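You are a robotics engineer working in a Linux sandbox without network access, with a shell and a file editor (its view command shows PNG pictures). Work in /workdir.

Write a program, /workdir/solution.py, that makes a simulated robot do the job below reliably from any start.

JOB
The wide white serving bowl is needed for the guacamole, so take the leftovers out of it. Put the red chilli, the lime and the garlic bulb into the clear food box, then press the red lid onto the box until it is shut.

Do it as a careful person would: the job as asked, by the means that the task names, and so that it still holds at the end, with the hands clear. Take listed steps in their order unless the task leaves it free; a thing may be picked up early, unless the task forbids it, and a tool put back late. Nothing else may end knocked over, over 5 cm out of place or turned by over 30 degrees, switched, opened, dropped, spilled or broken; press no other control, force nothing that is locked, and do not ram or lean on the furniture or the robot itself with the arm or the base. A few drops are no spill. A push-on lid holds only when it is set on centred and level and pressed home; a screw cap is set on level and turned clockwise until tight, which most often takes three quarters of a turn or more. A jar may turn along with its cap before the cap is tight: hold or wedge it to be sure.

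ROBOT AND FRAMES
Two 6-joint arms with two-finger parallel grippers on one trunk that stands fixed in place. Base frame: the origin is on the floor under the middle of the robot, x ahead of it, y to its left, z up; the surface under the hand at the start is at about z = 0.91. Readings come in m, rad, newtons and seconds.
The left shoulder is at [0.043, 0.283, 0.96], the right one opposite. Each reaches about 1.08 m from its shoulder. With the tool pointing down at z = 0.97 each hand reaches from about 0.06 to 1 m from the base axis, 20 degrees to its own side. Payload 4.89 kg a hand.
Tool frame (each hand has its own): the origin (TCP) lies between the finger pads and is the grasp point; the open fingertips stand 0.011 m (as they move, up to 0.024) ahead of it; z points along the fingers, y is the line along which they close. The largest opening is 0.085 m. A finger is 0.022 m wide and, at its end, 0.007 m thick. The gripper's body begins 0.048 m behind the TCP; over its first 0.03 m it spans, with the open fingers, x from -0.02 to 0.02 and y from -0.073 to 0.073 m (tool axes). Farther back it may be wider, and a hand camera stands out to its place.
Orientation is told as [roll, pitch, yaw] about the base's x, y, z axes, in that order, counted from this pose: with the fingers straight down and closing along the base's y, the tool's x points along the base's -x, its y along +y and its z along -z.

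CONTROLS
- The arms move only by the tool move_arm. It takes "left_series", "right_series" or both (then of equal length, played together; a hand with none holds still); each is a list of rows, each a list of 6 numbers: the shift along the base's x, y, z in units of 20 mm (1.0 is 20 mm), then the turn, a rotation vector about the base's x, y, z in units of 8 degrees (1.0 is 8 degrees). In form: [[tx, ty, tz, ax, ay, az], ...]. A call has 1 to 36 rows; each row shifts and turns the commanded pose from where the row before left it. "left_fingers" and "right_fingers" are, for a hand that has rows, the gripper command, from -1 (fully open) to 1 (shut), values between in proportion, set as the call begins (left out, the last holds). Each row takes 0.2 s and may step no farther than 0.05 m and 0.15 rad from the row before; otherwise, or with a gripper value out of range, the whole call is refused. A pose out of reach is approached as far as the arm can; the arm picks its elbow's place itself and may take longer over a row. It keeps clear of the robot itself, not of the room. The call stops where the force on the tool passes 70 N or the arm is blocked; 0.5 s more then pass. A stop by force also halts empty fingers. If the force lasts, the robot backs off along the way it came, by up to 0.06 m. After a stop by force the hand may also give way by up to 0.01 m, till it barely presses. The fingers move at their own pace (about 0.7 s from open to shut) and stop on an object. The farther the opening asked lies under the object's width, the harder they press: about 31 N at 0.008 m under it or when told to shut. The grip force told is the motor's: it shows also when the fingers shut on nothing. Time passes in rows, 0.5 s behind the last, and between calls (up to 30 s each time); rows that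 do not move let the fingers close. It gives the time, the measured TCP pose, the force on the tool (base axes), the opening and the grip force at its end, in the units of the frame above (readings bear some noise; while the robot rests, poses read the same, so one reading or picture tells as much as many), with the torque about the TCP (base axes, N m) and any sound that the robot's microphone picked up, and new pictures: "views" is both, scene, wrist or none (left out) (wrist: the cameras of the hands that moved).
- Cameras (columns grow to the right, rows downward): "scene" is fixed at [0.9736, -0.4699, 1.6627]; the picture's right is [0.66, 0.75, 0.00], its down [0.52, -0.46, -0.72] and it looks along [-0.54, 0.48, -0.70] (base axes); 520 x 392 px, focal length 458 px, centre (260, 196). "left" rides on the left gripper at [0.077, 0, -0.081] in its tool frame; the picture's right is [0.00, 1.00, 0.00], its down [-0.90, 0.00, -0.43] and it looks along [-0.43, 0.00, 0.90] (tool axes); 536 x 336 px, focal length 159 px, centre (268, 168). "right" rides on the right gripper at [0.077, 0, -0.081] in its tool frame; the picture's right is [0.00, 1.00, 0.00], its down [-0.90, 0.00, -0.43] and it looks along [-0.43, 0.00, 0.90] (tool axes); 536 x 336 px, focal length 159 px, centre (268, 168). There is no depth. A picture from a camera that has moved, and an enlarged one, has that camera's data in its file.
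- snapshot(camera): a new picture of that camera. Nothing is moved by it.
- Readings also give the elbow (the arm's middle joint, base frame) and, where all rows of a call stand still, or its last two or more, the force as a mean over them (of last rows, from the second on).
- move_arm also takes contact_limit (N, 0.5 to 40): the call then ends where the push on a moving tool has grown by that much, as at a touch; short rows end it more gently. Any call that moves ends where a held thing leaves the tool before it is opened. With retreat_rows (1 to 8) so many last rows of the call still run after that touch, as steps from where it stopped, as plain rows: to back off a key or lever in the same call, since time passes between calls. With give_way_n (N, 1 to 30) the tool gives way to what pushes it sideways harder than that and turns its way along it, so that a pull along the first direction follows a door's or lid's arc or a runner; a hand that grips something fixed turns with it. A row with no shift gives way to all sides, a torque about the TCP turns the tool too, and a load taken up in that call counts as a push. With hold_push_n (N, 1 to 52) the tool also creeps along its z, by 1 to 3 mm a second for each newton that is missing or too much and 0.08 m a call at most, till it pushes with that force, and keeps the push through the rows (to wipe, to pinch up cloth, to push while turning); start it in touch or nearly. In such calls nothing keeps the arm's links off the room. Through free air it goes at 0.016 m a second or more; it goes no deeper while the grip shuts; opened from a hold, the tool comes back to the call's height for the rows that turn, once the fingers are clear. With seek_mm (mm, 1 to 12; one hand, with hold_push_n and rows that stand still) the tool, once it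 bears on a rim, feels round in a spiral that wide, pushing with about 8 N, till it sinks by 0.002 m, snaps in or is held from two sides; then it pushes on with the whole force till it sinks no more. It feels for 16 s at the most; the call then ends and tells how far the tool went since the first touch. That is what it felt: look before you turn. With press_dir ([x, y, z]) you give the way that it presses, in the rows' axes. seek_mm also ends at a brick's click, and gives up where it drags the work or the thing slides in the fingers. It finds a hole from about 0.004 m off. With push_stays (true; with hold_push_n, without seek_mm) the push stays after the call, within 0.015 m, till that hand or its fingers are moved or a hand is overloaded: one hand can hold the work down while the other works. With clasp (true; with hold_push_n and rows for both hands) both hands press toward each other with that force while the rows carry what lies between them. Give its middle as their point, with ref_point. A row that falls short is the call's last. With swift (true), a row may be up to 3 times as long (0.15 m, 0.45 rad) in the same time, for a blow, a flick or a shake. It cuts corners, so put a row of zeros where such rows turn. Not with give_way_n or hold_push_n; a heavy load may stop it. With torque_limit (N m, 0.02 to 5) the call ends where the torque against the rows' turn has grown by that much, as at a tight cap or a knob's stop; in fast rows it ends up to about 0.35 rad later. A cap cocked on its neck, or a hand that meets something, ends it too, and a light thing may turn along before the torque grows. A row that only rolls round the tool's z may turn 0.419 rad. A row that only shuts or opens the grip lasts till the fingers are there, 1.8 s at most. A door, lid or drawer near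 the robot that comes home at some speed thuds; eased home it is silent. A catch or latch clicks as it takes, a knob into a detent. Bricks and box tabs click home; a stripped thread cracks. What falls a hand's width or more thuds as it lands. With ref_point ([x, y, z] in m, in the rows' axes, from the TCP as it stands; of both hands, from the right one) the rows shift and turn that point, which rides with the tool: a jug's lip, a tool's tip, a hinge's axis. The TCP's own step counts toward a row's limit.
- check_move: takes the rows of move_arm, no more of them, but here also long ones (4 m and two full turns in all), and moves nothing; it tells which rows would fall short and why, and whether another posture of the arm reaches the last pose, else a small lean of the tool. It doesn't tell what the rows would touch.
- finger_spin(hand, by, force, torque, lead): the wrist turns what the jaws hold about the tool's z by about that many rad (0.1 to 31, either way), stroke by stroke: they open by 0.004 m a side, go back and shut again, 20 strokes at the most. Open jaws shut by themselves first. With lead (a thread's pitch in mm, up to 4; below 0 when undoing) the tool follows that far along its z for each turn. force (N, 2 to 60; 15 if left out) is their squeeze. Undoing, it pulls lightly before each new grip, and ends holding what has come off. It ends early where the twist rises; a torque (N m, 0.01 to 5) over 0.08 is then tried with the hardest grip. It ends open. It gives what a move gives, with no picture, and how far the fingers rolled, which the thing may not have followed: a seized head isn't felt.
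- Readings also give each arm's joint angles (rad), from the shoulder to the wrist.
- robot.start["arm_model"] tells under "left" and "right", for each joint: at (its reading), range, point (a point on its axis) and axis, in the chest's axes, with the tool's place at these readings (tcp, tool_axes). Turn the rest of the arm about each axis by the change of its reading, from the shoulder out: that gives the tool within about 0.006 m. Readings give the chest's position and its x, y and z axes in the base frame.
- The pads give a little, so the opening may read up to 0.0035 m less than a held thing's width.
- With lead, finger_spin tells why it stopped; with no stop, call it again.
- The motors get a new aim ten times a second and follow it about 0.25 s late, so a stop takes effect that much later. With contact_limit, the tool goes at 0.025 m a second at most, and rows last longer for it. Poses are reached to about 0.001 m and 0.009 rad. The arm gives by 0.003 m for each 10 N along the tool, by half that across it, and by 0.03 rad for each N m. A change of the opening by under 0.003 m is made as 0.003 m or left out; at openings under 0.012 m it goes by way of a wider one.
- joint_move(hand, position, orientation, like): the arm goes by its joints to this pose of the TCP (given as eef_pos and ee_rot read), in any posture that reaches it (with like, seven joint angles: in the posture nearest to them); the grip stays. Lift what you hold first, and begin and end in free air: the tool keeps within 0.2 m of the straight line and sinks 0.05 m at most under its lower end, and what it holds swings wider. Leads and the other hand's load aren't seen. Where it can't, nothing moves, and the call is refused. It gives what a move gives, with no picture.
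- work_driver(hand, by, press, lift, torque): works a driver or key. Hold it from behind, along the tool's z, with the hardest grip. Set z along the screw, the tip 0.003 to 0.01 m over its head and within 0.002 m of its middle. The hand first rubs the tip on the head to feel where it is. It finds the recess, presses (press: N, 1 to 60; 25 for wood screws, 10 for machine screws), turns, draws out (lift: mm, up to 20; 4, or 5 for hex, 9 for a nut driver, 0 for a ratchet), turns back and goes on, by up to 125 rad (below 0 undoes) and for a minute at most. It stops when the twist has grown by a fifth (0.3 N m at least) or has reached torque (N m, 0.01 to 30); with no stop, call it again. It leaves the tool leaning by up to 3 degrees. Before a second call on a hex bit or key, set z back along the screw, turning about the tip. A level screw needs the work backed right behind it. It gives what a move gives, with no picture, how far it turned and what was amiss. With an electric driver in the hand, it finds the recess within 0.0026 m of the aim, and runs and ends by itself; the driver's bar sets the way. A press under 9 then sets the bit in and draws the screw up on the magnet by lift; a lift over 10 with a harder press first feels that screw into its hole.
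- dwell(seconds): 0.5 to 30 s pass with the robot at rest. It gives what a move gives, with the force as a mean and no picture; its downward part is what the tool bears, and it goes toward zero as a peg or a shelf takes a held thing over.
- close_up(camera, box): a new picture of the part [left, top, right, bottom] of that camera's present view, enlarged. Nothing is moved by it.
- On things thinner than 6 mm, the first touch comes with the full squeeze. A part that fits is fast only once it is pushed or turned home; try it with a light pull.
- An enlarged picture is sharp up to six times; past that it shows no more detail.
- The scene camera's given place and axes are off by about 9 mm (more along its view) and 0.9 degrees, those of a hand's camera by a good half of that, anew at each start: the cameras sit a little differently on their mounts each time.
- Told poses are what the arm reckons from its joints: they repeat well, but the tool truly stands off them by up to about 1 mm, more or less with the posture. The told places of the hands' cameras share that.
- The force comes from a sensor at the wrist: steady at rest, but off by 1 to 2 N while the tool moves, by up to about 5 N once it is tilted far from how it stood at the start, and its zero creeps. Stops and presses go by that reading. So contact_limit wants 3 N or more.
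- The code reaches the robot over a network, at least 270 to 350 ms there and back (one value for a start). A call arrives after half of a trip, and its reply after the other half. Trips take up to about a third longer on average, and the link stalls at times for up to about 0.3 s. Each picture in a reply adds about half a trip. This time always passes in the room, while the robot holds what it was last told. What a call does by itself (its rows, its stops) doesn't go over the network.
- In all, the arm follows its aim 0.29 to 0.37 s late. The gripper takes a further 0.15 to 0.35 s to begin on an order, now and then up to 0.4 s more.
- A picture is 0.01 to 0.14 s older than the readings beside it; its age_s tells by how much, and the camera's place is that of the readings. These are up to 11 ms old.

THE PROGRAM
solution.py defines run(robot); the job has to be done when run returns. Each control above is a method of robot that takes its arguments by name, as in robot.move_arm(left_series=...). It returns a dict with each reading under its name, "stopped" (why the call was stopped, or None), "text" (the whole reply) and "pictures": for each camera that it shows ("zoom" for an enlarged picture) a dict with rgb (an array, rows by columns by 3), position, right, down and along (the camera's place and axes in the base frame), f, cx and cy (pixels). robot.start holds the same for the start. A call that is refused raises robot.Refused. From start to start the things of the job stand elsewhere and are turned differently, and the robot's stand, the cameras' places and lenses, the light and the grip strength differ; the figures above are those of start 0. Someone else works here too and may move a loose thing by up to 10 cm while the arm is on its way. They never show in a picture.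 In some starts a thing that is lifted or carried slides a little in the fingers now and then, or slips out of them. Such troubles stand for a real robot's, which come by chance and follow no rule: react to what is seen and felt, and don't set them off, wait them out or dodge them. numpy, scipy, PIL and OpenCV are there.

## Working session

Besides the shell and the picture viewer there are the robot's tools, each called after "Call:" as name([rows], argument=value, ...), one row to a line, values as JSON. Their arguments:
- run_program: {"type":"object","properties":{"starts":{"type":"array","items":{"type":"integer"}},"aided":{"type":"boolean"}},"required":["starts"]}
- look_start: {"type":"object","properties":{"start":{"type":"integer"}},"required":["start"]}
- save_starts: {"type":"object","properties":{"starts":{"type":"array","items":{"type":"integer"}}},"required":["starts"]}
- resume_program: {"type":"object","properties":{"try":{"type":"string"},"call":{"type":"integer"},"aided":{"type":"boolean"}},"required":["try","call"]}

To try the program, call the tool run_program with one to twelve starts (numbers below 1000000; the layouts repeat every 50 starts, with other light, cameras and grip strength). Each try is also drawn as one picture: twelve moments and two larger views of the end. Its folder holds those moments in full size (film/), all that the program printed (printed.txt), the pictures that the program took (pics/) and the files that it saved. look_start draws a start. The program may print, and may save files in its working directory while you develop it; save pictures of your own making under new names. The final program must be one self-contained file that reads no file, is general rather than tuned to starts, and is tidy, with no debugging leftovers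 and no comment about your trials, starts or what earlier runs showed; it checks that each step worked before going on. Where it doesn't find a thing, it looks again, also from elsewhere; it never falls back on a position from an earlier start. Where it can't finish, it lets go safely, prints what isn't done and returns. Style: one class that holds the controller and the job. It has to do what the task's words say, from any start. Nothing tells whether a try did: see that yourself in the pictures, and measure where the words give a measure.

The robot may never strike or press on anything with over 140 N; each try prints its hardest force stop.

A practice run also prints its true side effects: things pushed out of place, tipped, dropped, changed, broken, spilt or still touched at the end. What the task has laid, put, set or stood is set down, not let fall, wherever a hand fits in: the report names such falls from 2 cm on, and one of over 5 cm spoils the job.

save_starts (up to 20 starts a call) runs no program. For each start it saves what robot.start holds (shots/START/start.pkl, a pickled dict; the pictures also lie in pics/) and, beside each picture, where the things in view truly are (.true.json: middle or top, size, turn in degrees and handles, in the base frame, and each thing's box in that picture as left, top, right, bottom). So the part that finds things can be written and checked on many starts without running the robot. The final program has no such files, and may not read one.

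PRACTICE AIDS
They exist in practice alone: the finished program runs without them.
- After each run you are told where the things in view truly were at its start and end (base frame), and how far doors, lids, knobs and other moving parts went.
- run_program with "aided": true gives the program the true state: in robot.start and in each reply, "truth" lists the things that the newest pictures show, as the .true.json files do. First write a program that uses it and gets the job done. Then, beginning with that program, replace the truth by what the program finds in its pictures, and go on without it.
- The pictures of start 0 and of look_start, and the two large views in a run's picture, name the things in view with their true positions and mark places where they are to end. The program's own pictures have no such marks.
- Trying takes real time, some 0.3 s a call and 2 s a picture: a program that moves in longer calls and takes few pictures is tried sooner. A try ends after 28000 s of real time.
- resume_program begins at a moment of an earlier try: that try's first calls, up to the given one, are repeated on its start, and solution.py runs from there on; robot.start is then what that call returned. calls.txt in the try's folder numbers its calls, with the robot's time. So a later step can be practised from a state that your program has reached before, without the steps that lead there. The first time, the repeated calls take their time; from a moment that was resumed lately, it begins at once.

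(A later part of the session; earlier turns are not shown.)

```bash
cd /workdir && sed -n 420,835p main.py
```

```text
        """Rows of (cell in the first texture, matching cell in the second), to a fraction of a cell."""
        covered, edge, pairs = cv2.blur(first[1] * second[1], (2 * half + 1,) * 2), half + reach, []
        for i, j in product(*(range(edge, size - edge, half) for size in covered.shape)):
            if covered[i, j] < 0.9:
                continue
            fit = cv2.matchTemplate(second[0][i - edge:i + edge + 1, j - edge:j + edge + 1],
                                    first[0][i - half:i + half + 1, j - half:j + half + 1], cv2.TM_CCOEFF_NORMED)
            a, b = np.unravel_index(fit.argmax(), fit.shape)
            if fit[a, b] < 0.55 or not (0 < a < 2 * reach and 0 < b < 2 * reach):
                continue
            before, after = fit[[a - 1, a], [b, b - 1]], fit[[a + 1, a], [b, b + 1]]
            bend = 2 * fit[a, b] - before - after
            if bend.min() > 0.03:
                pairs.append([(i, j), (i + a - reach, j + b - reach) + (after - before) / bend / 2])
        return np.array(pairs).reshape(-1, 2, 2)

    def calibrate(self, hand, pictures):
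        """Finds how the camera sits on its mount, so that the counter's pattern coincides in all pictures."""
        x, y, _ = np.mean([picture["position"] for picture in pictures], 0)
        spacing = 0.0015
        grid = self.grid((x - 0.25, x + 0.4, y - 0.35, y + 0.35), spacing, COUNTER)
        views = [self.view(hand, picture) for picture in pictures]
        red, yellow, bright = self.colours(np.vstack([self.sample(view.rgb, self.project(view, grid)) for view in views]), 1.5)
        beige = (bright > 3.9) & (yellow > np.percentile(yellow[bright > 3.9], 60) - 0.15) & (red < 0.4)
        self.tone[hand] = Record(red=np.median(red[beige]), yellow=np.median(yellow[beige]), bright=np.median(bright[beige]))
        for reach, scale in ((15, 0.001), (4, 0.0004), (3, 0.0003)):
            views = [self.view(hand, picture) for picture in pictures]
            textures = [self.counter_texture(view, grid) for view in views]
            links = []
            for a, b in combinations(range(len(views)), 2):
                points = grid[0, 0] + np.pad(self.match_patches(textures[a], textures[b], reach) * spacing, ((0, 0), (0, 0), (0, 1)))
                links.append((a, self.project(views[a], points[:, 0]), b, self.project(views[b], points[:, 1])))

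            def misfit(mount):
                seen = [self.view(hand, picture, mount) for picture in pictures]
                gaps = [self.on_plane(seen[a], at_a, COUNTER) - self.on_plane(seen[b], at_b, COUNTER) for a, at_a, b, at_b in links]
                return np.append(np.vstack(gaps)[:, :2], 0.02 * mount)

            for loss in ("soft_l1", "cauchy"):
                result = least_squares(misfit, self.mount[hand], loss=loss, f_scale=scale, x_scale=0.01)
                self.mount[hand] = result.x
        return len(result.fun) > 400 and np.median(abs(result.fun)) < 0.0006

    # ------------------------------------------------------------------ finding the box, the bowl and the lid

    def contrast(self, name, view):
        """An image that rises where one leaves the thing, and where that image can be trusted."""
        red, yellow, bright = self.colours(view.rgb, 0.7)
        tone = self.tone[view.camera]
        if name == "lid":
            rgb = cv2.GaussianBlur(view.rgb.astype(np.float32), (0, 0), 0.6)
            image, usable = (rgb[..., 1] - rgb[..., 0]) / (rgb.sum(-1) + 15) * 0.8, rgb.max(-1) > 0.3 * np.exp(tone.bright)
        else:
            image, usable = yellow, (bright > tone.bright - 1.1) & (red < tone.red + 0.42) & (red > tone.red - 0.25)
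        return image, cv2.erode(usable.astype(np.float32), np.ones((3, 3)))

    def search(self, name, views, area, height=None):
        """The place and turn within `area` where the thing's outline best meets the edges in the views."""
        spacing, shape = 0.003, SHAPES[name]
        points, normals = self.outline(*shape.outline)
        half = int(np.abs(points).max() * 1.15 / spacing) + 1
        height = shape.z if height is None else height
        grid = self.grid(np.array(area) + half * spacing * np.array([-1, 1, -1, 1]), spacing, height + shape.levels[-1][1] / 2)
        field, count = 0, 0
        for view in views:
            image, usable = (self.sample(layer, self.project(view, grid)) for layer in self.contrast(name, view))
            usable = cv2.erode((usable > 0.99).astype(np.float32), np.ones((3, 3)))
            slope = np.stack(np.gradient(cv2.GaussianBlur(image, (0, 0), 0.8)), -1)
            field = field + slope / np.sqrt((slope ** 2).sum(-1, keepdims=True) + 0.012 ** 2) * usable[..., None]
            count = count + usable
        field /= np.maximum(count, max(1, len(views) / 3))[..., None]
        best = Record(score=-1)
        for yaw in np.radians([0] if name == "bowl" else np.arange(0, 180, 4)):
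            axes = self.turn(yaw * UP)
            kernel = np.zeros((2 * half + 1, 2 * half + 1, 2), np.float32)
            np.add.at(kernel, tuple(np.round((points @ axes.T)[:, :2].T / spacing).astype(int) + half), (normals @ axes.T)[:, :2] / len(points))
            scores = sum(cv2.filter2D(field[..., k], -1, kernel[..., k]) for k in (0, 1))[half:-half, half:-half]
            i, j = np.unravel_index(scores.argmax(), scores.shape)
            if scores[i, j] > best.score:
                best = Record(score=scores[i, j], position=np.append(grid[i + half, j + half, :2], height), axes=axes)
        return best

    def trace_edges(self, name, view, layers, position, axes, reach):
        """Looks for the thing's edge across its expected silhouette."""
        points, normals = self.outline(*SHAPES[name].outline)
        levels = np.stack([points - inset * normals + height * UP for inset, height in SHAPES[name].levels])
        sights = self.unit(levels @ axes.T + position - view.origin)
        outward, tangent = normals @ axes.T, np.cross(UP, normals) @ axes.T
        across = np.cross(tangent, sights[0])
        across *= np.sign((across * outward).sum(-1, keepdims=True))
        model = levels[(sights * across).sum(-1).argmax(0), np.arange(len(points))]
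        world = model @ axes.T + position
        pixels = self.project(view, world)
        along = self.project(view, world + 0.001 * tangent) - pixels
        normal = self.unit(along[:, ::-1] * (1, -1))
        normal *= np.sign((normal * (self.project(view, world + 0.001 * across) - pixels)).sum(-1, keepdims=True))
        scale = np.linalg.norm(world - view.origin, axis=1) / view.f
        width = round(2 * max(1.5, 0.0007 / np.median(scale)))
        span = int(2 * max(reach / np.median(scale), 2)) + width
        steps = np.arange(-span, span + 1) / 2
        lines = pixels[:, None] + steps[:, None] * normal[:, None]
        profile = np.mean([self.sample(layers[0], lines + k * along[:, None]) for k in np.linspace(-1, 1, 5)], 0)
        usable = cv2.erode((self.sample(layers[1], lines) > 0.99).astype(np.uint8), np.ones((1, 2 * width + 1))) > 0
        usable[:, :width] = usable[:, -width:] = False
        rise = np.where(usable, cv2.filter2D(profile, -1, np.sign(np.arange(-width, width + 1.0))[None] / width), -1)
        peak = np.clip(rise.argmax(1), 1, len(steps) - 2)
        before, top, after = (rise[np.arange(len(points)), peak + k] for k in (-1, 0, 1))
        found = (top > 0.045) & (before > -1) & (after > -1)
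        offset = steps[peak] + (after - before) / np.maximum(2 * top - before - after, 1e-6) / 4
        return Record(view=view, model=model[found], pixels=(pixels + offset[:, None] * normal)[found], normal=normal[found],
                      scale=scale[found], facing=normals[found], in_sight=usable[:, span].sum())

    def fit_outline(self, name, views, start, free=(0, 1, 5), stiffness=0.02):
        """Refines a pose on the silhouette, in the `free` ones of its three shifts and three turns."""
        layers = [self.contrast(name, view) for view in views]
        free, change = list(free), np.zeros(len(free))

        def moved(values):
            full = np.zeros(6)
            full[free] = values
            return start.position + full[:3], self.turn(full[3:]) @ start.axes

        def misfit(values):
            position, axes = moved(values)
            gaps = [((edge.pixels - self.project(edge.view, edge.model @ axes.T + position)) * edge.normal).sum(-1) * edge.scale for edge in edges]
            return np.concatenate([*gaps, values * stiffness])

        for reach in (0.008, 0.005, 0.003, 0.0015):
            edges = [self.trace_edges(name, view, layer, *moved(change), reach) for view, layer in zip(views, layers)]
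            result = least_squares(misfit, change, loss="cauchy", f_scale=reach / 5, x_scale=0.01)
            change = result.x
        facing = np.vstack([edge.facing for edge in edges])[abs(result.fun[:-len(free)]) < (0.002 if name == "bowl" else 0.001), :2]
        share = len(facing) / max(1, sum(edge.in_sight for edge in edges))
        position, axes = moved(change)
        return Record(position=position, axes=axes, share=share, sure=share > 0.55 and len(facing) > 50 and np.linalg.eigvalsh(facing.T @ facing)[0] > 10)

    def rough_lid(self, view):
        """The lid's pose in any attitude, roughly, from the outline of the largest red patch."""
        red, _, bright = self.colours(view.rgb, 1.0)
        tone, best = self.tone[view.camera], Record(error=np.inf)
        mask = cv2.morphologyEx((red > tone.red + 0.5).astype(np.uint8), cv2.MORPH_OPEN, self.disc(7))
        hiding = cv2.dilate(((bright < tone.bright - 1.5) & (mask == 0)).astype(np.uint8), self.disc(9), borderType=cv2.BORDER_CONSTANT, borderValue=1)
        for contour in sorted(cv2.findContours(mask, cv2.RETR_EXTERNAL, cv2.CHAIN_APPROX_NONE)[0], key=cv2.contourArea)[-1:]:
            pixels = contour[::len(contour) // 150 + 1, 0]
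            pixels = pixels[hiding[pixels[:, 1], pixels[:, 0]] == 0] + 0.5
            if len(pixels) < 30:
                break
            flat, rays = self.on_plane(view, pixels, COUNTER + 0.04), self.rays(view, pixels)
            yaw = self.heading(np.linalg.svd(flat - flat.mean(0), full_matrices=False)[2][0])

            def placed(values):
                return Record(position=values[:3], axes=self.turn(values[5] * UP) @ self.turn(np.append(values[3:5], 0)))

            def misfit(values):
                lid = placed(values)
                normal = lid.axes[:, 2]
                return self.outward("lid", view.origin + rays * (((lid.position - view.origin) @ normal + 0.009) / (rays @ normal))[:, None], lid)

            for tilt in ((0, 0), (0.7, 0), (-0.7, 0), (0, 0.4), (0, -0.4)):
                result = least_squares(misfit, [*flat.mean(0), *tilt, yaw], loss="soft_l1", f_scale=0.002, x_scale=[0.01] * 3 + [0.2] * 3, max_nfev=40)
                if result.cost < best.error and COUNTER - 0.015 < result.x[2] < BOWL_RIM + 0.02:
                    best = placed(result.x)
                    best.error = result.cost
        return best if np.isfinite(best.error) else None

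    def fits(self, name, view, area):
        """Yields poses that the thing may have in the view. The lid need not lie flat on the counter."""
        old = self.things.get(name)
        if old is not None and abs(old.position[2] - SHAPES[name].z) < 1e-6:
            yield self.fit_outline(name, [view], old)
        yield self.fit_outline(name, [view], self.search(name, [view], area))
        for start in (old, self.rough_lid(view)) if name == "lid" else ():
            if start is not None:
                found = self.fit_outline(name, [view], start, range(6))
                if found.position[2] < COUNTER + 0.004:
                    flat = Record(position=np.append(found.position[:2], COUNTER), axes=self.turn(self.heading(found.axes[:, 0]) * UP))
                    found = self.fit_outline(name, [view], flat)
                yield found

    def detect(self, name, view, area=WORK_AREA):
        """Updates a thing's pose if the view shows it within the area."""
        best = Record(share=0)
        for found in self.fits(name, view, area):
            if found.sure and found.share > best.share:
                best = found
            if best.share > 0.85:
                break
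        if best.share:
            self.update(name, best)
        return best.share > 0

    def measure(self, name, view):
        """Updates a thing's pose if the view shows it near where it was."""
        x, y, _ = self.things[name].position
        return self.detect(name, view, (x - 0.05, x + 0.05, y - 0.05, y + 0.05))

    def has_moved(self, name, hand, tolerance):
        """Takes a last look at a thing from where the hand is; tells whether it is seen away from where it was."""
        before = self.things[name].position
        if not self.measure(name, self.close_up(hand, before, 0.1)):
            self.detect(name, self.view(hand, self.snapshot(hand)))
        return np.linalg.norm((self.things[name].position - before)[:2]) > tolerance

    def update(self, name, found):
        """Notes a new pose, with the same end ahead as before; what lies in a vessel goes with it."""
        old = self.things.get(name)
        if old is not None:
            if old.axes[:, 0] @ found.axes[:, 0] < 0:
                found.axes = found.axes @ self.turn(np.pi * UP)
            for key, food in self.foods.items():
                if self.vessel_at(food.centre) == name:
                    self.foods[key] = self.carried(self.within(food, old.position, old.axes), found.position, found.axes)
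        self.things[name] = found

    def survey(self, hands, first=None):
        """Yields views of the whole counter from one place after another."""
        places = [(0.55, 0.0), (0.55, 0.27), (0.55, -0.27), (0.75, 0.2), (0.75, -0.2), (0.42, 0.15), (0.42, -0.15), (0.6, 0.48), (0.6, -0.48)]
        for x, y in places if first is None else [first[:2], *places]:
            hand = "left" if y >= 0 else "right"
            if hand not in hands:
                hand = hands[0]
                if SIDE[hand] * y < -0.3:
                    continue
            self.look_down(hand, np.array([x, y]), COUNTER + 0.32, yaw=0)
            yield self.view(hand, self.snapshot(hand))

    def locate(self, name, hand, hands=tuple(SIDE)):
        """Measures a thing from above, looking round for it if it is not where it was; gives the view."""
        others = self.survey(hands)
        while True:
            for _ in range(2 if name in self.things else 0):
                self.look_down(hand, self.things[name].position, max(self.things[name].position[2] + 0.18, BOWL_RIM + 0.13))
                view = self.close_up(hand, self.things[name].position, SHAPES[name].outline[0] + 0.02)
                if self.measure(name, view):
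                    return view
                if not self.detect(name, self.view(hand, self.snapshot(hand))):
                    break
            if not any(self.detect(name, view) for view in others):
                raise RuntimeError(f"the {name} was not found")

    # ------------------------------------------------------------------ finding the foods

    def facing_view(self, view, point, radius):
        """The view redrawn as if aimed straight at a point, at a fixed scale there."""
        along = self.unit(point - view.origin)
        right = self.unit(np.cross(view.axes[:, 1], along))
        half = int(radius / FOOD_PIXEL)
        aimed = Record(camera=view.camera, origin=view.origin, axes=np.column_stack([right, np.cross(along, right), along]),
                       f=np.linalg.norm(point - view.origin) / FOOD_PIXEL, centre=np.array([half, half], float))
        pixels = np.stack(np.meshgrid(*[np.arange(2 * half) + 0.5] * 2), -1)
        aimed.rgb = self.sample(view.rgb, self.project(view, view.origin + self.rays(aimed, pixels)))
        return aimed

    def food_blobs(self, name, view, in_bowl):
        """Outlines of the patches that have the food's colour, and a mask of what may hide a part of them."""
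        tone = self.tone[view.camera]
        red, yellow, bright = (layer - level for layer, level in zip(self.colours(view.rgb, 1.0), (tone.red, tone.yellow, tone.bright)))
        masks = {"chilli": red > 0.5, "lime": (red < -0.1) & (0.5 * yellow - 0.75 * red > 0.08)}
        hiding = bright < -1.5
        for other, mask in masks.items():
            hiding = (hiding & ~mask) if other == name else (hiding | mask)
        if name not in masks:
            pink = red - 0.3 * yellow
            hiding |= (red < -0.2) | (bright < -1.2) | (pink > 0.13)
            outlines = self.round_patches((red if in_bowl else np.clip(pink, -0.03, 0.06)) + 0.02 * bright, hiding)
            insides = [cv2.fillPoly(np.zeros(pink.shape, np.uint8), [outline], 1) > 0 for outline in outlines]
            return [outline for outline, inside in zip(outlines, insides)
                    if inside.sum() * FOOD_PIXEL ** 2 > 0.0011 and np.median(pink[inside]) > 0.018 and np.median(yellow[inside]) < -0.15], hiding
        mask = binary_fill_holes(masks[name]).astype(np.uint8)
        mask = cv2.morphologyEx(mask, cv2.MORPH_OPEN, self.disc(3 if name == "chilli" else 21))
        contours = cv2.findContours(mask, cv2.RETR_EXTERNAL, cv2.CHAIN_APPROX_NONE)[0]
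        return [contour[:, 0] for contour in contours if 0.0004 < cv2.contourArea(contour) * FOOD_PIXEL ** 2 < 0.0045], hiding

    @staticmethod
    def disc(size):
        return cv2.getStructuringElement(cv2.MORPH_ELLIPSE, (size, size))

    def round_patches(self, layer, hiding):
        """Outlines of the patches of the garlic's size in which a layer is higher than round about."""
        usable = cv2.erode((~hiding).astype(np.float32), self.disc(5))
        layer = cv2.GaussianBlur(layer * usable, (0, 0), 2) / (cv2.GaussianBlur(usable, (0, 0), 2) + 1e-4)
        radius = RADIUS["garlic bulb"] / FOOD_PIXEL
        span = np.arange(-int(1.45 * radius), int(1.45 * radius) + 1)
        distance = np.hypot(*np.meshgrid(span, span)) / radius
        means = []
        for zone, least in ((distance < 0.85, 0.5), ((distance > 1.12) & (distance < 1.45), 0.25)):
            share, total = (cv2.filter2D(image, -1, zone / zone.sum(), borderType=cv2.BORDER_CONSTANT) for image in (usable, layer * usable))
            means.append(np.where(share > least, total / (share + 1e-6), np.nan))
        score = np.nan_to_num(means[0] - means[1])
        rows, columns = np.indices(score.shape)
        outlines = []
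        while score.max() > 0.012 and len(outlines) < 3:
            i, j = np.unravel_index(score.argmax(), score.shape)
            distance = np.hypot(rows - i, columns - j) / radius
            mask = (layer > (means[0][i, j] + means[1][i, j]) / 2) & (usable > 0) & (distance < 1.4)
            contours = cv2.findContours(cv2.morphologyEx(mask.astype(np.uint8), cv2.MORPH_OPEN, self.disc(25)), cv2.RETR_EXTERNAL, cv2.CHAIN_APPROX_NONE)[0]
            outlines += [contour[:, 0] for contour in sorted(contours, key=cv2.contourArea)[-1:]]
            score[distance < 1.2] = 0
        return outlines

    def fit_food(self, name, origin, rays, free, start, expected):
        """Fits the food's balls to rays along its outline, of which the `free` ones graze it and the others may hit it.

        The food is taken to rest on what is under it or, if `start` is its expected pose, to be near that.
        """
        shown = FOODS[name][:, 0] < CHILLI_RED_END - 0.004
        side = self.unit(np.cross(UP, start.axis))

        def placed(values):
            return Record(centre=values[:3], axis=self.unit(start.axis + values[3] * side + values[4] * UP), bow=start.bow + values[5] * side)

        def gaps(food):
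            centres, radii = self.balls(name, food)
            if name == "chilli":
                radii = radii * (1 - CHILLI_FLATNESS * min(1, (np.cross(food.bow, rays[0]) ** 2).sum()))
            distances = (np.linalg.norm(np.cross(centres[shown] - origin, rays[:, None]), axis=-1) - radii[shown]).min(1)
            return np.where(free, distances, np.maximum(distances, 0))

        def misfit(values):
            food = placed(values)
            if expected:
                prior = [*(0.6 * (food.centre - start.centre)), *(0.01 * (food.axis - start.axis))]
            else:
                prior = [food.centre[2] - self.resting_height(name, food.centre), 0.025 * food.axis[2], 1e-4 * values[3]]
            if name == "chilli" and not expected:
                level = origin + rays * (food.centre[2] - origin[2]) / rays[:, 2:]
                prior.append(0.005 * np.tanh((((level - food.centre) @ food.axis).max() - CHILLI_RED_END) / 0.01))
            prior += [0.0003 * values[5], 0.02 * max(0, np.linalg.norm(food.bow) - 1.1)]
            distances = gaps(food)
            return np.append(np.sign(distances) * 0.0015 * np.sqrt(np.log1p((distances / 0.0015) ** 2)), 1.2 * np.array(prior))

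        food = placed(least_squares(misfit, np.append(start.centre, [0, 0, 0]), x_scale=[0.01, 0.01, 0.01, 0.3, 0.3, 1], max_nfev=40).x)
        food.error = np.minimum(abs(gaps(food)), 0.005).sum() / free.sum()
        return food

    def spot(self, name, view, point, radius, expected=None):
        """The food's pose if the view shows it within `radius` of a point, else None."""
        view = self.facing_view(view, point, radius + HALF_LENGTH[name] + 0.02)
        in_bowl = self.vessel_at(point) == "bowl"
        outlines, hiding = self.food_blobs(name, view, in_bowl)
        hiding = cv2.dilate(hiding.astype(np.uint8), self.disc(11)) > 0
        found = []
        for outline in outlines:
            pixels = outline[np.linspace(0, len(outline) - 1, 90).astype(int)]
            free = ~hiding[pixels[:, 1], pixels[:, 0]]
            if free.mean() < max(0.3, 70 / len(outline)) * min(1, radius / 0.025):
                continue
            flat = self.on_plane(view, pixels + 0.5, point[2])
            flat = self.on_plane(view, pixels + 0.5, self.resting_height(name, flat.mean(0)))
            axis = np.linalg.svd(flat - flat.mean(0), full_matrices=False)[2][0]
            bows = (-0.6, 0.6) if name == "chilli" else (0,)
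            starts = [Record(centre=flat.mean(0) + 0.008 * way, axis=way, bow=bow * np.cross(UP, way)) for way in (axis, -axis) for bow in bows]
            for start in starts if expected is None else [expected]:
                found.append(self.fit_food(name, view.origin, self.rays(view, pixels + 0.5), free, start, expected is not None))
        found = [food for food in found if food.error < (0.003 if name == "garlic bulb" else 0.0024)
                 and np.linalg.norm(self.on_plane(view, self.project(view, food.centre), point[2]) - point) < radius]
        if expected is None:
            found = [food for food in found if (self.vessel_at(food.centre) == "bowl") == in_bowl
                     and -0.008 < food.centre[2] - self.resting_height(name, food.centre) < 0.05]
        return min(found, key=lambda food: food.error, default=None)

    def note_foods(self, vessel, hand):
        """Notes the foods that the camera sees in a vessel."""
        middle = np.append(self.things[vessel].position[:2], COUNTER + 0.025)
        view = self.close_up(hand, middle, 0.095)
        seen = {name: self.spot(name, view, middle, 0.085) for name in FOODS if self.held is None or name != self.held.name}
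        seen = {name: food for name, food in seen.items() if food is not None and self.vessel_at(food.centre) == vessel}
        self.foods.update(seen)
        return seen

    def inspect(self, vessel, hand):
        self.locate(vessel, hand)
        return self.note_foods(vessel, hand)

    def find_food(self, name, first, set_down=False):
        """Looks for a food in the vessels, beginning with `first`, then on the counter, then all over again from other sides.

        A food that has just been set down in the box and is in neither vessel's picture lies hidden where it was put.
        """
        last = self.foods.pop(name, None)
        for turn in (0, 1.3):
            for vessel in sorted(INSIDES, key=lambda vessel: vessel != first):
                self.inspect(vessel, "left")
                if name not in self.foods and turn:
                    middle = self.middle_yaw("left", self.things[vessel].position)
                    yaw = self.yaw_and_tilt("left", *self.aim["left"])[0]
                    self.look_down("left", self.things[vessel].position, BOWL_RIM + 0.13, yaw - np.copysign(turn, yaw - middle))
                    self.note_foods(vessel, "left")
                if name in self.foods:
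                    return
            if not set_down and self.search_counter(name, last and last.centre):
                return
        if not set_down:
            raise RuntimeError(f"the {name} was not found")
        self.foods[name] = last

    def search_counter(self, name, lost_at):
        """Looks over the open counter, first where the food was last, and confirms each find from close above."""
        for view in self.survey(tuple(SIDE), lost_at):
            under = np.append(view.origin[:2], COUNTER + 0.02)
            for offset in product((-0.13, 0, 0.13), (-0.13, 0, 0.13), (0,)):
                food = None if self.vessel_at(under + offset) == "bowl" else self.spot(name, view, under + offset, 0.13)
                if food is not None:
                    hand = self.handiest(food.centre, view.camera)
                    self.look_down(hand, food.centre, BOWL_RIM + 0.13)
                    food = self.spot(name, self.close_up(hand, food.centre, 0.09), food.centre, 0.04)
                if food is not None:
                    self.foods[name] = food
                    return True
        return False

    # ------------------------------------------------------------------ handling the foods

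    @staticmethod
    def tilts(*degrees):
        """Level rotation vectors of these sizes in many directions, and no tilt at all."""
```

```bash
cd /workdir && sed -n 835,1142p main.py
```

```text
        """Level rotation vectors of these sizes in many directions, and no tilt at all."""
        return [np.zeros(3)] + [np.radians(size) * np.array([np.cos(way), np.sin(way), 0])
                                for size in degrees for way in np.arange(0, 2 * np.pi, np.pi / (4 if size < 20 else 6))]

    @staticmethod
    def extent(name, food, way):
        """How far a food's body reaches from its middle line in a direction."""
        return (FOODS[name][:, 2] + (name != "chilli") * FOODS[name][:, 0] * (food.axis @ way)).max()

    @staticmethod
    def point_on(name, food, along):
        return food.centre + along * food.axis + np.interp(along, *FOODS[name].T[:2]) * food.bow

    def room_at(self, name, position, axes, width, opening):
        """The least clearance of the hand as it comes down round a food and closes on it, or the reverse."""
        points = np.vstack([self.hand_points(width), *(self.hand_points(opening) - back * UP for back in (0, 0.012, 0.024))])
        return self.clearance(points @ axes.T + position + 0.003 * UP, self.vessel_at(position), name).min()

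    def can_approach(self, hand, position, axes):
        return all(self.reaches(hand, position - back * axes[:, 2], axes) for back in (0, APPROACH))

    def plan_grasp(self, name, hand):
        """The grasp within reach that keeps the hand clearest of the vessel and the other foods."""
        food = self.foods[name]
        thin, ahead = name == "chilli", self.heading(food.axis)
        if thin:
            turns, tilts = (0, np.pi), np.radians([*product((0, -7, 7, -15, 15), (0, -10, 10, -20, 20, -30, 30), (0,))])
            holds = [*product((0.004, 0.012, 0.019, 0.026), (0,), (0.01, 0.016))]
        else:
            turns, tilts = np.arange(0, 2 * np.pi, np.pi / 12), self.tilts(8, 16, 28)
            holds = [*product((0,), (0, -0.0035, 0.0035), (0.013, 0.024))]
        best = Record(score=-np.inf)
        for turn, tilt in product(turns, tilts):
            axes = self.attitude(ahead + turn, self.turn(ahead * UP) @ tilt)
            width = 2 * self.extent(name, food, axes[:, 1])
            awkward = 0.004 * np.linalg.norm(tilt) + 0.25 * width + 0.012 * thin * np.linalg.norm(tilt)
            awkward += 0.0003 * abs(self.yaw_and_tilt(hand, food.centre, axes)[0] - self.middle_yaw(hand, food.centre))
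            for along, aside, spare in holds:
                position = self.point_on(name, food, along) + axes @ (aside, 0, GRASP_DEPTH[name] - self.tip_ahead(width))
                score, opening = 0.1 * spare - 0.08 * abs(along - 0.024) - 0.3 * abs(aside) - awkward, min(width + spare, MAX_OPENING)
                if score + GRASP_ROOM > best.score and self.can_approach(hand, position, axes):
                    room = self.room_at(name, position, axes, width, opening)
                    if score + min(room, GRASP_ROOM) > best.score:
                        best = Record(score=score + min(room, GRASP_ROOM), position=position, axes=axes, opening=opening, width=width, room=room)
        if not np.isfinite(best.score):
            raise RuntimeError(f"the {name} is out of reach")
        return best

    def squeeze(self, name, hand, width):
        """Closes the fingers in steps until they press hard enough; tells whether something of this width is between them."""
        steps, enough = SQUEEZES[name]
        for step in steps:
            self.set_fingers(hand, width + step)
            if self.grip_force(hand) < enough:
                self.move(hand, self.aim[hand])
            if self.grip_force(hand) >= enough:
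                break
        return self.grip_force(hand) > 2

    def pick(self, name, hand, grasp):
        """Takes a food up, after a last look that it has not moved; tells whether it is in the hand.

        If that look missed the food and it has been found at the same place again since, it is only hard to see from there.
        """
        food, position, axes, back = self.foods[name], grasp.position, grasp.axes, APPROACH * grasp.axes[:, 2]
        self.travel(hand, position - back, axes, opening=grasp.opening)
        seen = self.spot(name, self.close_up(hand, food.centre, 0.08), food.centre, 0.012, food)
        missed_before, self.missed_at = self.missed_at, food.centre if seen is None else np.zeros(3)
        if seen is None and np.linalg.norm(food.centre - missed_before) > 0.006:
            return False
        if self.move(hand, (position - back, axes), (position - back / 8, axes), step=0.005, touch=4):
            self.move(hand, (position, axes), step=0.0015, touch=3)
        if (position - self.pose(hand)[0]) @ axes[:, 2] < 0.005:
            if self.squeeze(name, hand, grasp.width):
                self.held = Record(name=name, hand=hand, pose=self.within(food, *self.pose(hand)), taken_at=self.aim[hand])
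                self.shift(hand, -back, step=0.012)
                if self.still_holding():
                    return True
            self.set_fingers(hand, grasp.opening)
        self.move(hand, (position - back, axes), step=0.012)
        return False

    def set_aside(self, wanted, hand):
        """Moves a food that crowds another round the bowl's axis, so that it comes to rest as it did before."""
        point = self.point_on(wanted, self.foods[wanted], 0.024 * (wanted == "chilli"))
        grasps = {name: self.plan_grasp(name, hand) for name, food in self.foods.items() if name != wanted and self.vessel_at(food.centre) == "bowl"}
        name = max(grasps, key=lambda name: min(grasps[name].room, GRASP_ROOM) - 0.25 * (np.linalg.norm(self.foods[name].centre - point) - RADIUS[name]))
        centre, grasp = self.foods[name].centre, grasps[name]
        middle, best = self.things["bowl"].position, Record(score=-np.inf)
        for angle in np.radians(np.arange(50, 311, 10)):
            spin = self.turn(angle * UP)
            position, place = (middle + spin @ (spot - middle) for spot in (grasp.position, centre))
            room = min(self.room_at(name, position, spin @ grasp.axes, grasp.width, grasp.width + RELEASE_GAP), self.food_clearance(place, name) - RADIUS[name])
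            score = np.linalg.norm(place - point) + 6 * min(room, 0.002)
            if score > best.score and self.can_approach(hand, position, spin @ grasp.axes):
                best = Record(score=score, spin=spin)
        if not np.isfinite(best.score) or not self.pick(name, hand, grasp):
            return
        position, axes = self.held.taken_at
        position, axes = middle + best.spin @ (position - middle), best.spin @ axes
        self.move(hand, (position - APPROACH * axes[:, 2], axes))
        if self.still_holding():
            self.move(hand, (position - 0.002 * UP, axes), step=0.005, touch=3)
            self.release()
            self.move(hand, (position - APPROACH * axes[:, 2], axes), step=0.012)

    def release(self):
        if self.still_holding():
            self.set_fingers(self.held.hand, self.opening(self.held.hand) + RELEASE_GAP)
        self.held = None

    def let_go(self):
        """Puts whatever is held back where it was taken."""
        if self.still_holding():
            hand, (position, axes) = self.held.hand, self.held.taken_at
            self.travel(hand, *self.reachable(hand, position - APPROACH * axes[:, 2], axes))
            self.move(hand, (position - 0.003 * UP, axes), step=0.005, touch=3)
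            self.release()
            self.shift(hand, -0.04 * axes[:, 2], step=0.012)

    def still_holding(self):
        """Checks the grip, and notes where the hand is in case the load has left it."""
        held = self.held
        if held is None:
            return False
        if held.name in FOODS:
            self.foods[held.name] = self.carried(held.pose, *self.pose(held.hand))
        else:
            self.things["lid"] = self.lid_in_hand(*self.pose(held.hand))
        if self.grip_force(held.hand) < 0.5 or self.opening(held.hand) < 0.006:
            self.held = None
        return self.held is not None

    def relief(self, ignore, margin):
        """A function that tells how low a rigid set of points can come over places in the box, keeping a margin sideways."""
        x, y, _ = self.things["box"].position
        grid = self.grid((x - 0.16, x + 0.16, y - 0.16, y + 0.16), 0.001, 0)
        heights = np.where(self.outward("bowl", grid) < 0.008, BOWL_RIM, np.interp(self.outward("box", grid) + margin, *INSIDES["box"].T))
        for name, food in self.foods.items():
            for centre, radius in zip(*self.balls(name, food)) if name != ignore else ():
                inside = (radius + margin / 2) ** 2 - ((grid - centre)[..., :2] ** 2).sum(-1)
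                heights = np.where(inside > 0, np.maximum(heights, centre[2] + np.sqrt(abs(inside))), heights)

        def lowest(points, places):
            cells = np.round((places[:, None, :2] + points[:, :2] - grid[0, 0, :2]) / 0.001).astype(int).clip(0, min(heights.shape) - 1)
            return (heights[cells[..., 0], cells[..., 1]] - points[:, 2]).max(1)

        return lowest

    def underside(self, name, food):
        """Points on the lower half of a food, from its middle."""
        centres, radii = self.balls(name, food)
        dips, ways = ((0.1, 0.8), 4) if name == "chilli" else ((0, 0.3, 0.6, 0.9, 1.2), 14)
        rays = [(np.cos(dip) * np.cos(way), np.cos(dip) * np.sin(way), -np.sin(dip))
                for dip in dips for way in self.heading(food.axis) + np.arange(ways) * 2 * np.pi / ways] + [(0, 0, -1)]
        return (centres[::2, None] + radii[::2, None, None] * np.array(rays)).reshape(-1, 3) - food.centre

    def worth(self, name, food, offsets):
        """How well places in the box suit a food: the chilli belongs with its back to a side, the lime at the chilli's thick end."""
        along, across = self.things["box"].axes.T[:2]
        if name == "chilli":
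            return 1.5 * np.minimum(offsets @ across * np.copysign(1, food.bow @ across), 0.008)
        if name == "lime" and "chilli" in self.foods:
            toward_stem = offsets @ self.foods["chilli"].axis
            return 0.15 * toward_stem + 3 * np.minimum(toward_stem - 0.012, 0)
        return 0.1 * abs(offsets @ along)

    def plan_release(self):
        """Where and how to set the held food down: lowest in the box, flat on its floor, and leaving room for what follows."""
        held, box = self.held, self.things["box"]
        name, thin = held.name, held.name == "chilli"
        opening = self.opening(held.hand) + RELEASE_GAP
        hand_points = self.hand_points(opening) - held.pose.centre
        lowest, snug = self.relief(name, 0.003), self.relief(name, 0.001)
        local = self.grid((-0.004, 0.005, -0.016, 0.017) if thin else (-0.044, 0.045, -0.012, 0.013), 0.002, 0).reshape(-1, 3)
        places = box.position + local @ box.axes.T
        turns = [-self.heading(TOOL_DOWN @ held.pose.axis)] if thin else np.pi / 2 + np.radians([0, -15, 15, -30, 30])
        best = Record(cost=np.inf)
        for turn, flip, tilt in product(turns, (0, np.pi), self.tilts(8, 16, 24, 34)):
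            axes = self.attitude(self.heading(box.axes[:, 0]) + turn + flip, box.axes @ tilt)
            food = self.carried(held.pose, 0, axes)
            food_points = self.underside(name, food)
            resting = snug(food_points, places)
            heights = np.maximum(lowest(hand_points @ axes.T, places) + 0.002, resting)
            fall, perch = (level + food_points[:, 2].min() - BOX_FLOOR for level in (heights, resting))
            costs = fall + 2 * np.maximum(fall - 0.012, 0) + 1.5 * perch + 0.008 * np.linalg.norm(tilt) - self.worth(name, food, places - box.position)
            costs += 0.1 * thin * np.linalg.norm(np.cross(food.axis, box.axes[:, 0]))
            costs += 0.0005 * abs(self.yaw_and_tilt(held.hand, box.position, axes)[0] - self.yaw_and_tilt(held.hand, *self.aim[held.hand])[0])
            k = costs.argmin()
            position = np.append(places[k, :2], heights[k]) - axes @ held.pose.centre
            over = position + (BOX_RIM + 0.015 - BOX_FLOOR - fall[k]) * UP
            if costs[k] < best.cost and self.reaches(held.hand, position, axes) and self.reaches(held.hand, over, axes):
                best = Record(cost=costs[k], position=position, over=over, axes=axes, opening=opening, fall=fall[k])
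        if not np.isfinite(best.cost):
            raise RuntimeError("the box is out of reach")
        return best

    def check_grip(self):
        """Measures how the held food lies between the fingers."""
        held = self.held
        position, axes = self.pose(held.hand)
        expected = self.carried(held.pose, position, axes)
        seen = self.spot(held.name, self.close_up(held.hand, expected.centre, HALF_LENGTH[held.name] + 0.02), expected.centre, 0.03, expected)
        if seen is not None:
            held.pose = self.within(seen, position, axes)

    def place(self):
        """Sets the held food down in the box; tells whether it stayed in the hand until then."""
        hand = self.held.hand
        for tries_left in reversed(range(4)):
            release = self.plan_release()
            self.look_down(hand, self.things["box"].position, BOX_RIM + 0.19, self.yaw_and_tilt(hand, release.position, release.axes)[0])
            if self.still_holding():
                self.inspect("box", hand)
            if not self.still_holding():
                return False
            self.check_grip()
            release = self.plan_release()
            self.travel(hand, release.over, release.axes)
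            if not self.still_holding():
                return False
            if self.has_moved("box", hand, 0.004):
                continue
            self.move(hand, (release.position, release.axes), step=0.004, touch=3)
            held_on = self.still_holding()
            fall = release.fall + self.pose(hand)[0][2] - release.position[2]
            if held_on and fall < (np.clip(release.fall + 0.004, 0.022, 0.03) if tries_left else 0.04):
                self.release()
            self.move(hand, (release.over, release.axes), step=0.01)
            if self.held is None:
                return held_on
        raise RuntimeError(f"there was no way to set the {self.held.name} down in the box")

    def plan_tuck(self, name, hand, way):
        """The push that brings a food against the box's wall in this direction, with the fingertips as low as there is room for."""
        food, box, thin = self.foods[name], self.things["box"], name == "chilli"
        slack, opening = TUCKED[name] - way @ (food.centre - box.position), 0.03 * thin
        lead = self.extent(name, food, way) + (FINGER_HALF_WIDTH if thin else 0.013)
        starts = food.centre - (lead + np.arange(0.002, 0.022, 0.001))[:, None] * way
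        ends = food.centre + (np.linspace(-0.002, slack, 6) - lead)[:, None] * way
        lowest, rest = self.relief(None, 0.002), self.relief(name, 0.002)
        best = Record(cost=np.inf)
        for flip, tilt in product((-np.pi / 2, np.pi / 2), self.tilts(6, 12, 24)):
            axes = self.attitude(self.heading(box.axes[:, 0]) + flip, box.axes @ tilt)
            tip = self.tip_ahead(opening) * axes[:, 2]
            points = self.hand_points(opening) @ axes.T - tip
            heights = np.maximum(lowest(points, starts), rest(points, ends).max()) + 0.002
            heights = np.maximum(heights, BOX_FLOOR + RADIUS[name] - 0.009)
            k = (heights - 0.2 * np.minimum(np.arange(len(starts)) * 0.001, 0.005)).argmin()
            start, end = (np.append(place[:2], heights[k]) - tip for place in (starts[k], ends[-1]))
            over = start + (BOX_RIM + 0.02 - heights[k]) * UP
            cost = heights[k] + 3 * max(0, heights[k] - food.centre[2]) + 0.01 * np.linalg.norm(tilt) + 0.2 * slack - 0.007 * food.bow @ way
            cost += 0.0003 * abs(self.yaw_and_tilt(hand, start, axes)[0] - self.yaw_and_tilt(hand, *self.aim[hand])[0])
            if cost < best.cost and all(self.reaches(hand, position, axes) for position in (over, start, end)):
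                best = Record(cost=cost, way=way, over=over, start=start, end=end, axes=axes, opening=opening, above=heights[k] - food.centre[2])
        return best

    def tuck(self, name, tolerance):
        """Pushes the chilli to a side of the box, its back to the wall if it can, or the lime to an end; tells whether it pushed."""
        food, box, thin = self.foods[name], self.things["box"], name == "chilli"
        across, offset = box.axes[:, int(thin)], food.centre - box.position
        if TUCKED[name] - abs(across @ offset) + 0.03 * thin * abs(across @ food.axis) < tolerance:
            return False
        hand = self.handiest(food.centre + 0.07 * UP, "left")
        push = min((self.plan_tuck(name, hand, way) for way in (across, -across) if way @ offset >= -0.012 * thin), key=lambda push: push.cost)
        if not np.isfinite(push.cost) or push.above > 0.6 * RADIUS[name]:
            return False
        self.travel(hand, push.over, push.axes, opening=push.opening)
        self.move(hand, (push.start, push.axes), step=0.004, touch=3)
        if self.pose(hand)[0][2] < push.start[2] + 0.004:
            self.move(hand, (np.append(push.end[:2], self.aim[hand][0][2]), push.axes), step=0.002, touch=4)
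            self.shift(hand, -0.003 * push.way)
        self.shift(hand, (push.over[2] - self.aim[hand][0][2]) * UP, step=0.015)
        return True

    def carrier(self, name):
        """The left hand, unless the right one is much nearer to the farther of the food and the box."""
        far = {hand: max(np.linalg.norm((point - self.base[hand])[:2]) for point in (self.foods[name].centre, self.things["box"].position)) for hand in SIDE}
        return "right" if far["left"] > max(0.9, far["right"] + 0.03) else "left"

    def pack(self, name):
        """Brings one food into the box and moves it aside there if others are to follow."""
        self.find_food(name, "bowl")
        room_needed = -0.002
        for _ in range(10):
            if self.vessel_at(self.foods[name].centre) == "box":
                break
            hand, picked = self.carrier(name), False
            grasp = self.plan_grasp(name, hand)
            crowded = sum(self.vessel_at(self.foods[other].centre) == "bowl" for other in self.foods) > 1 and self.vessel_at(grasp.position) == "bowl"
            if crowded and grasp.room < room_needed:
                self.set_aside(name, hand)
                room_needed = min(room_needed, -0.001) - 0.001
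            else:
                picked = self.pick(name, hand, grasp)
                room_needed = 0.001
            self.find_food(name, "box" if picked else "bowl", picked and self.place())
        if self.vessel_at(self.foods[name].centre) != "box":
            raise RuntimeError(f"the {name} could not be moved")
        self.undone.remove(name)
        for tolerance in (0.004, 0.011, 0.011) if name in TUCKED else ():
            box, centre = self.things["box"], self.foods[name].centre
            if not self.tuck(name, tolerance):
                break
            self.find_food(name, "box", True)
            if np.linalg.norm(self.things["box"].position - box.position) > 0.004 or np.linalg.norm(self.foods[name].centre - centre) < 0.003:
                break
```

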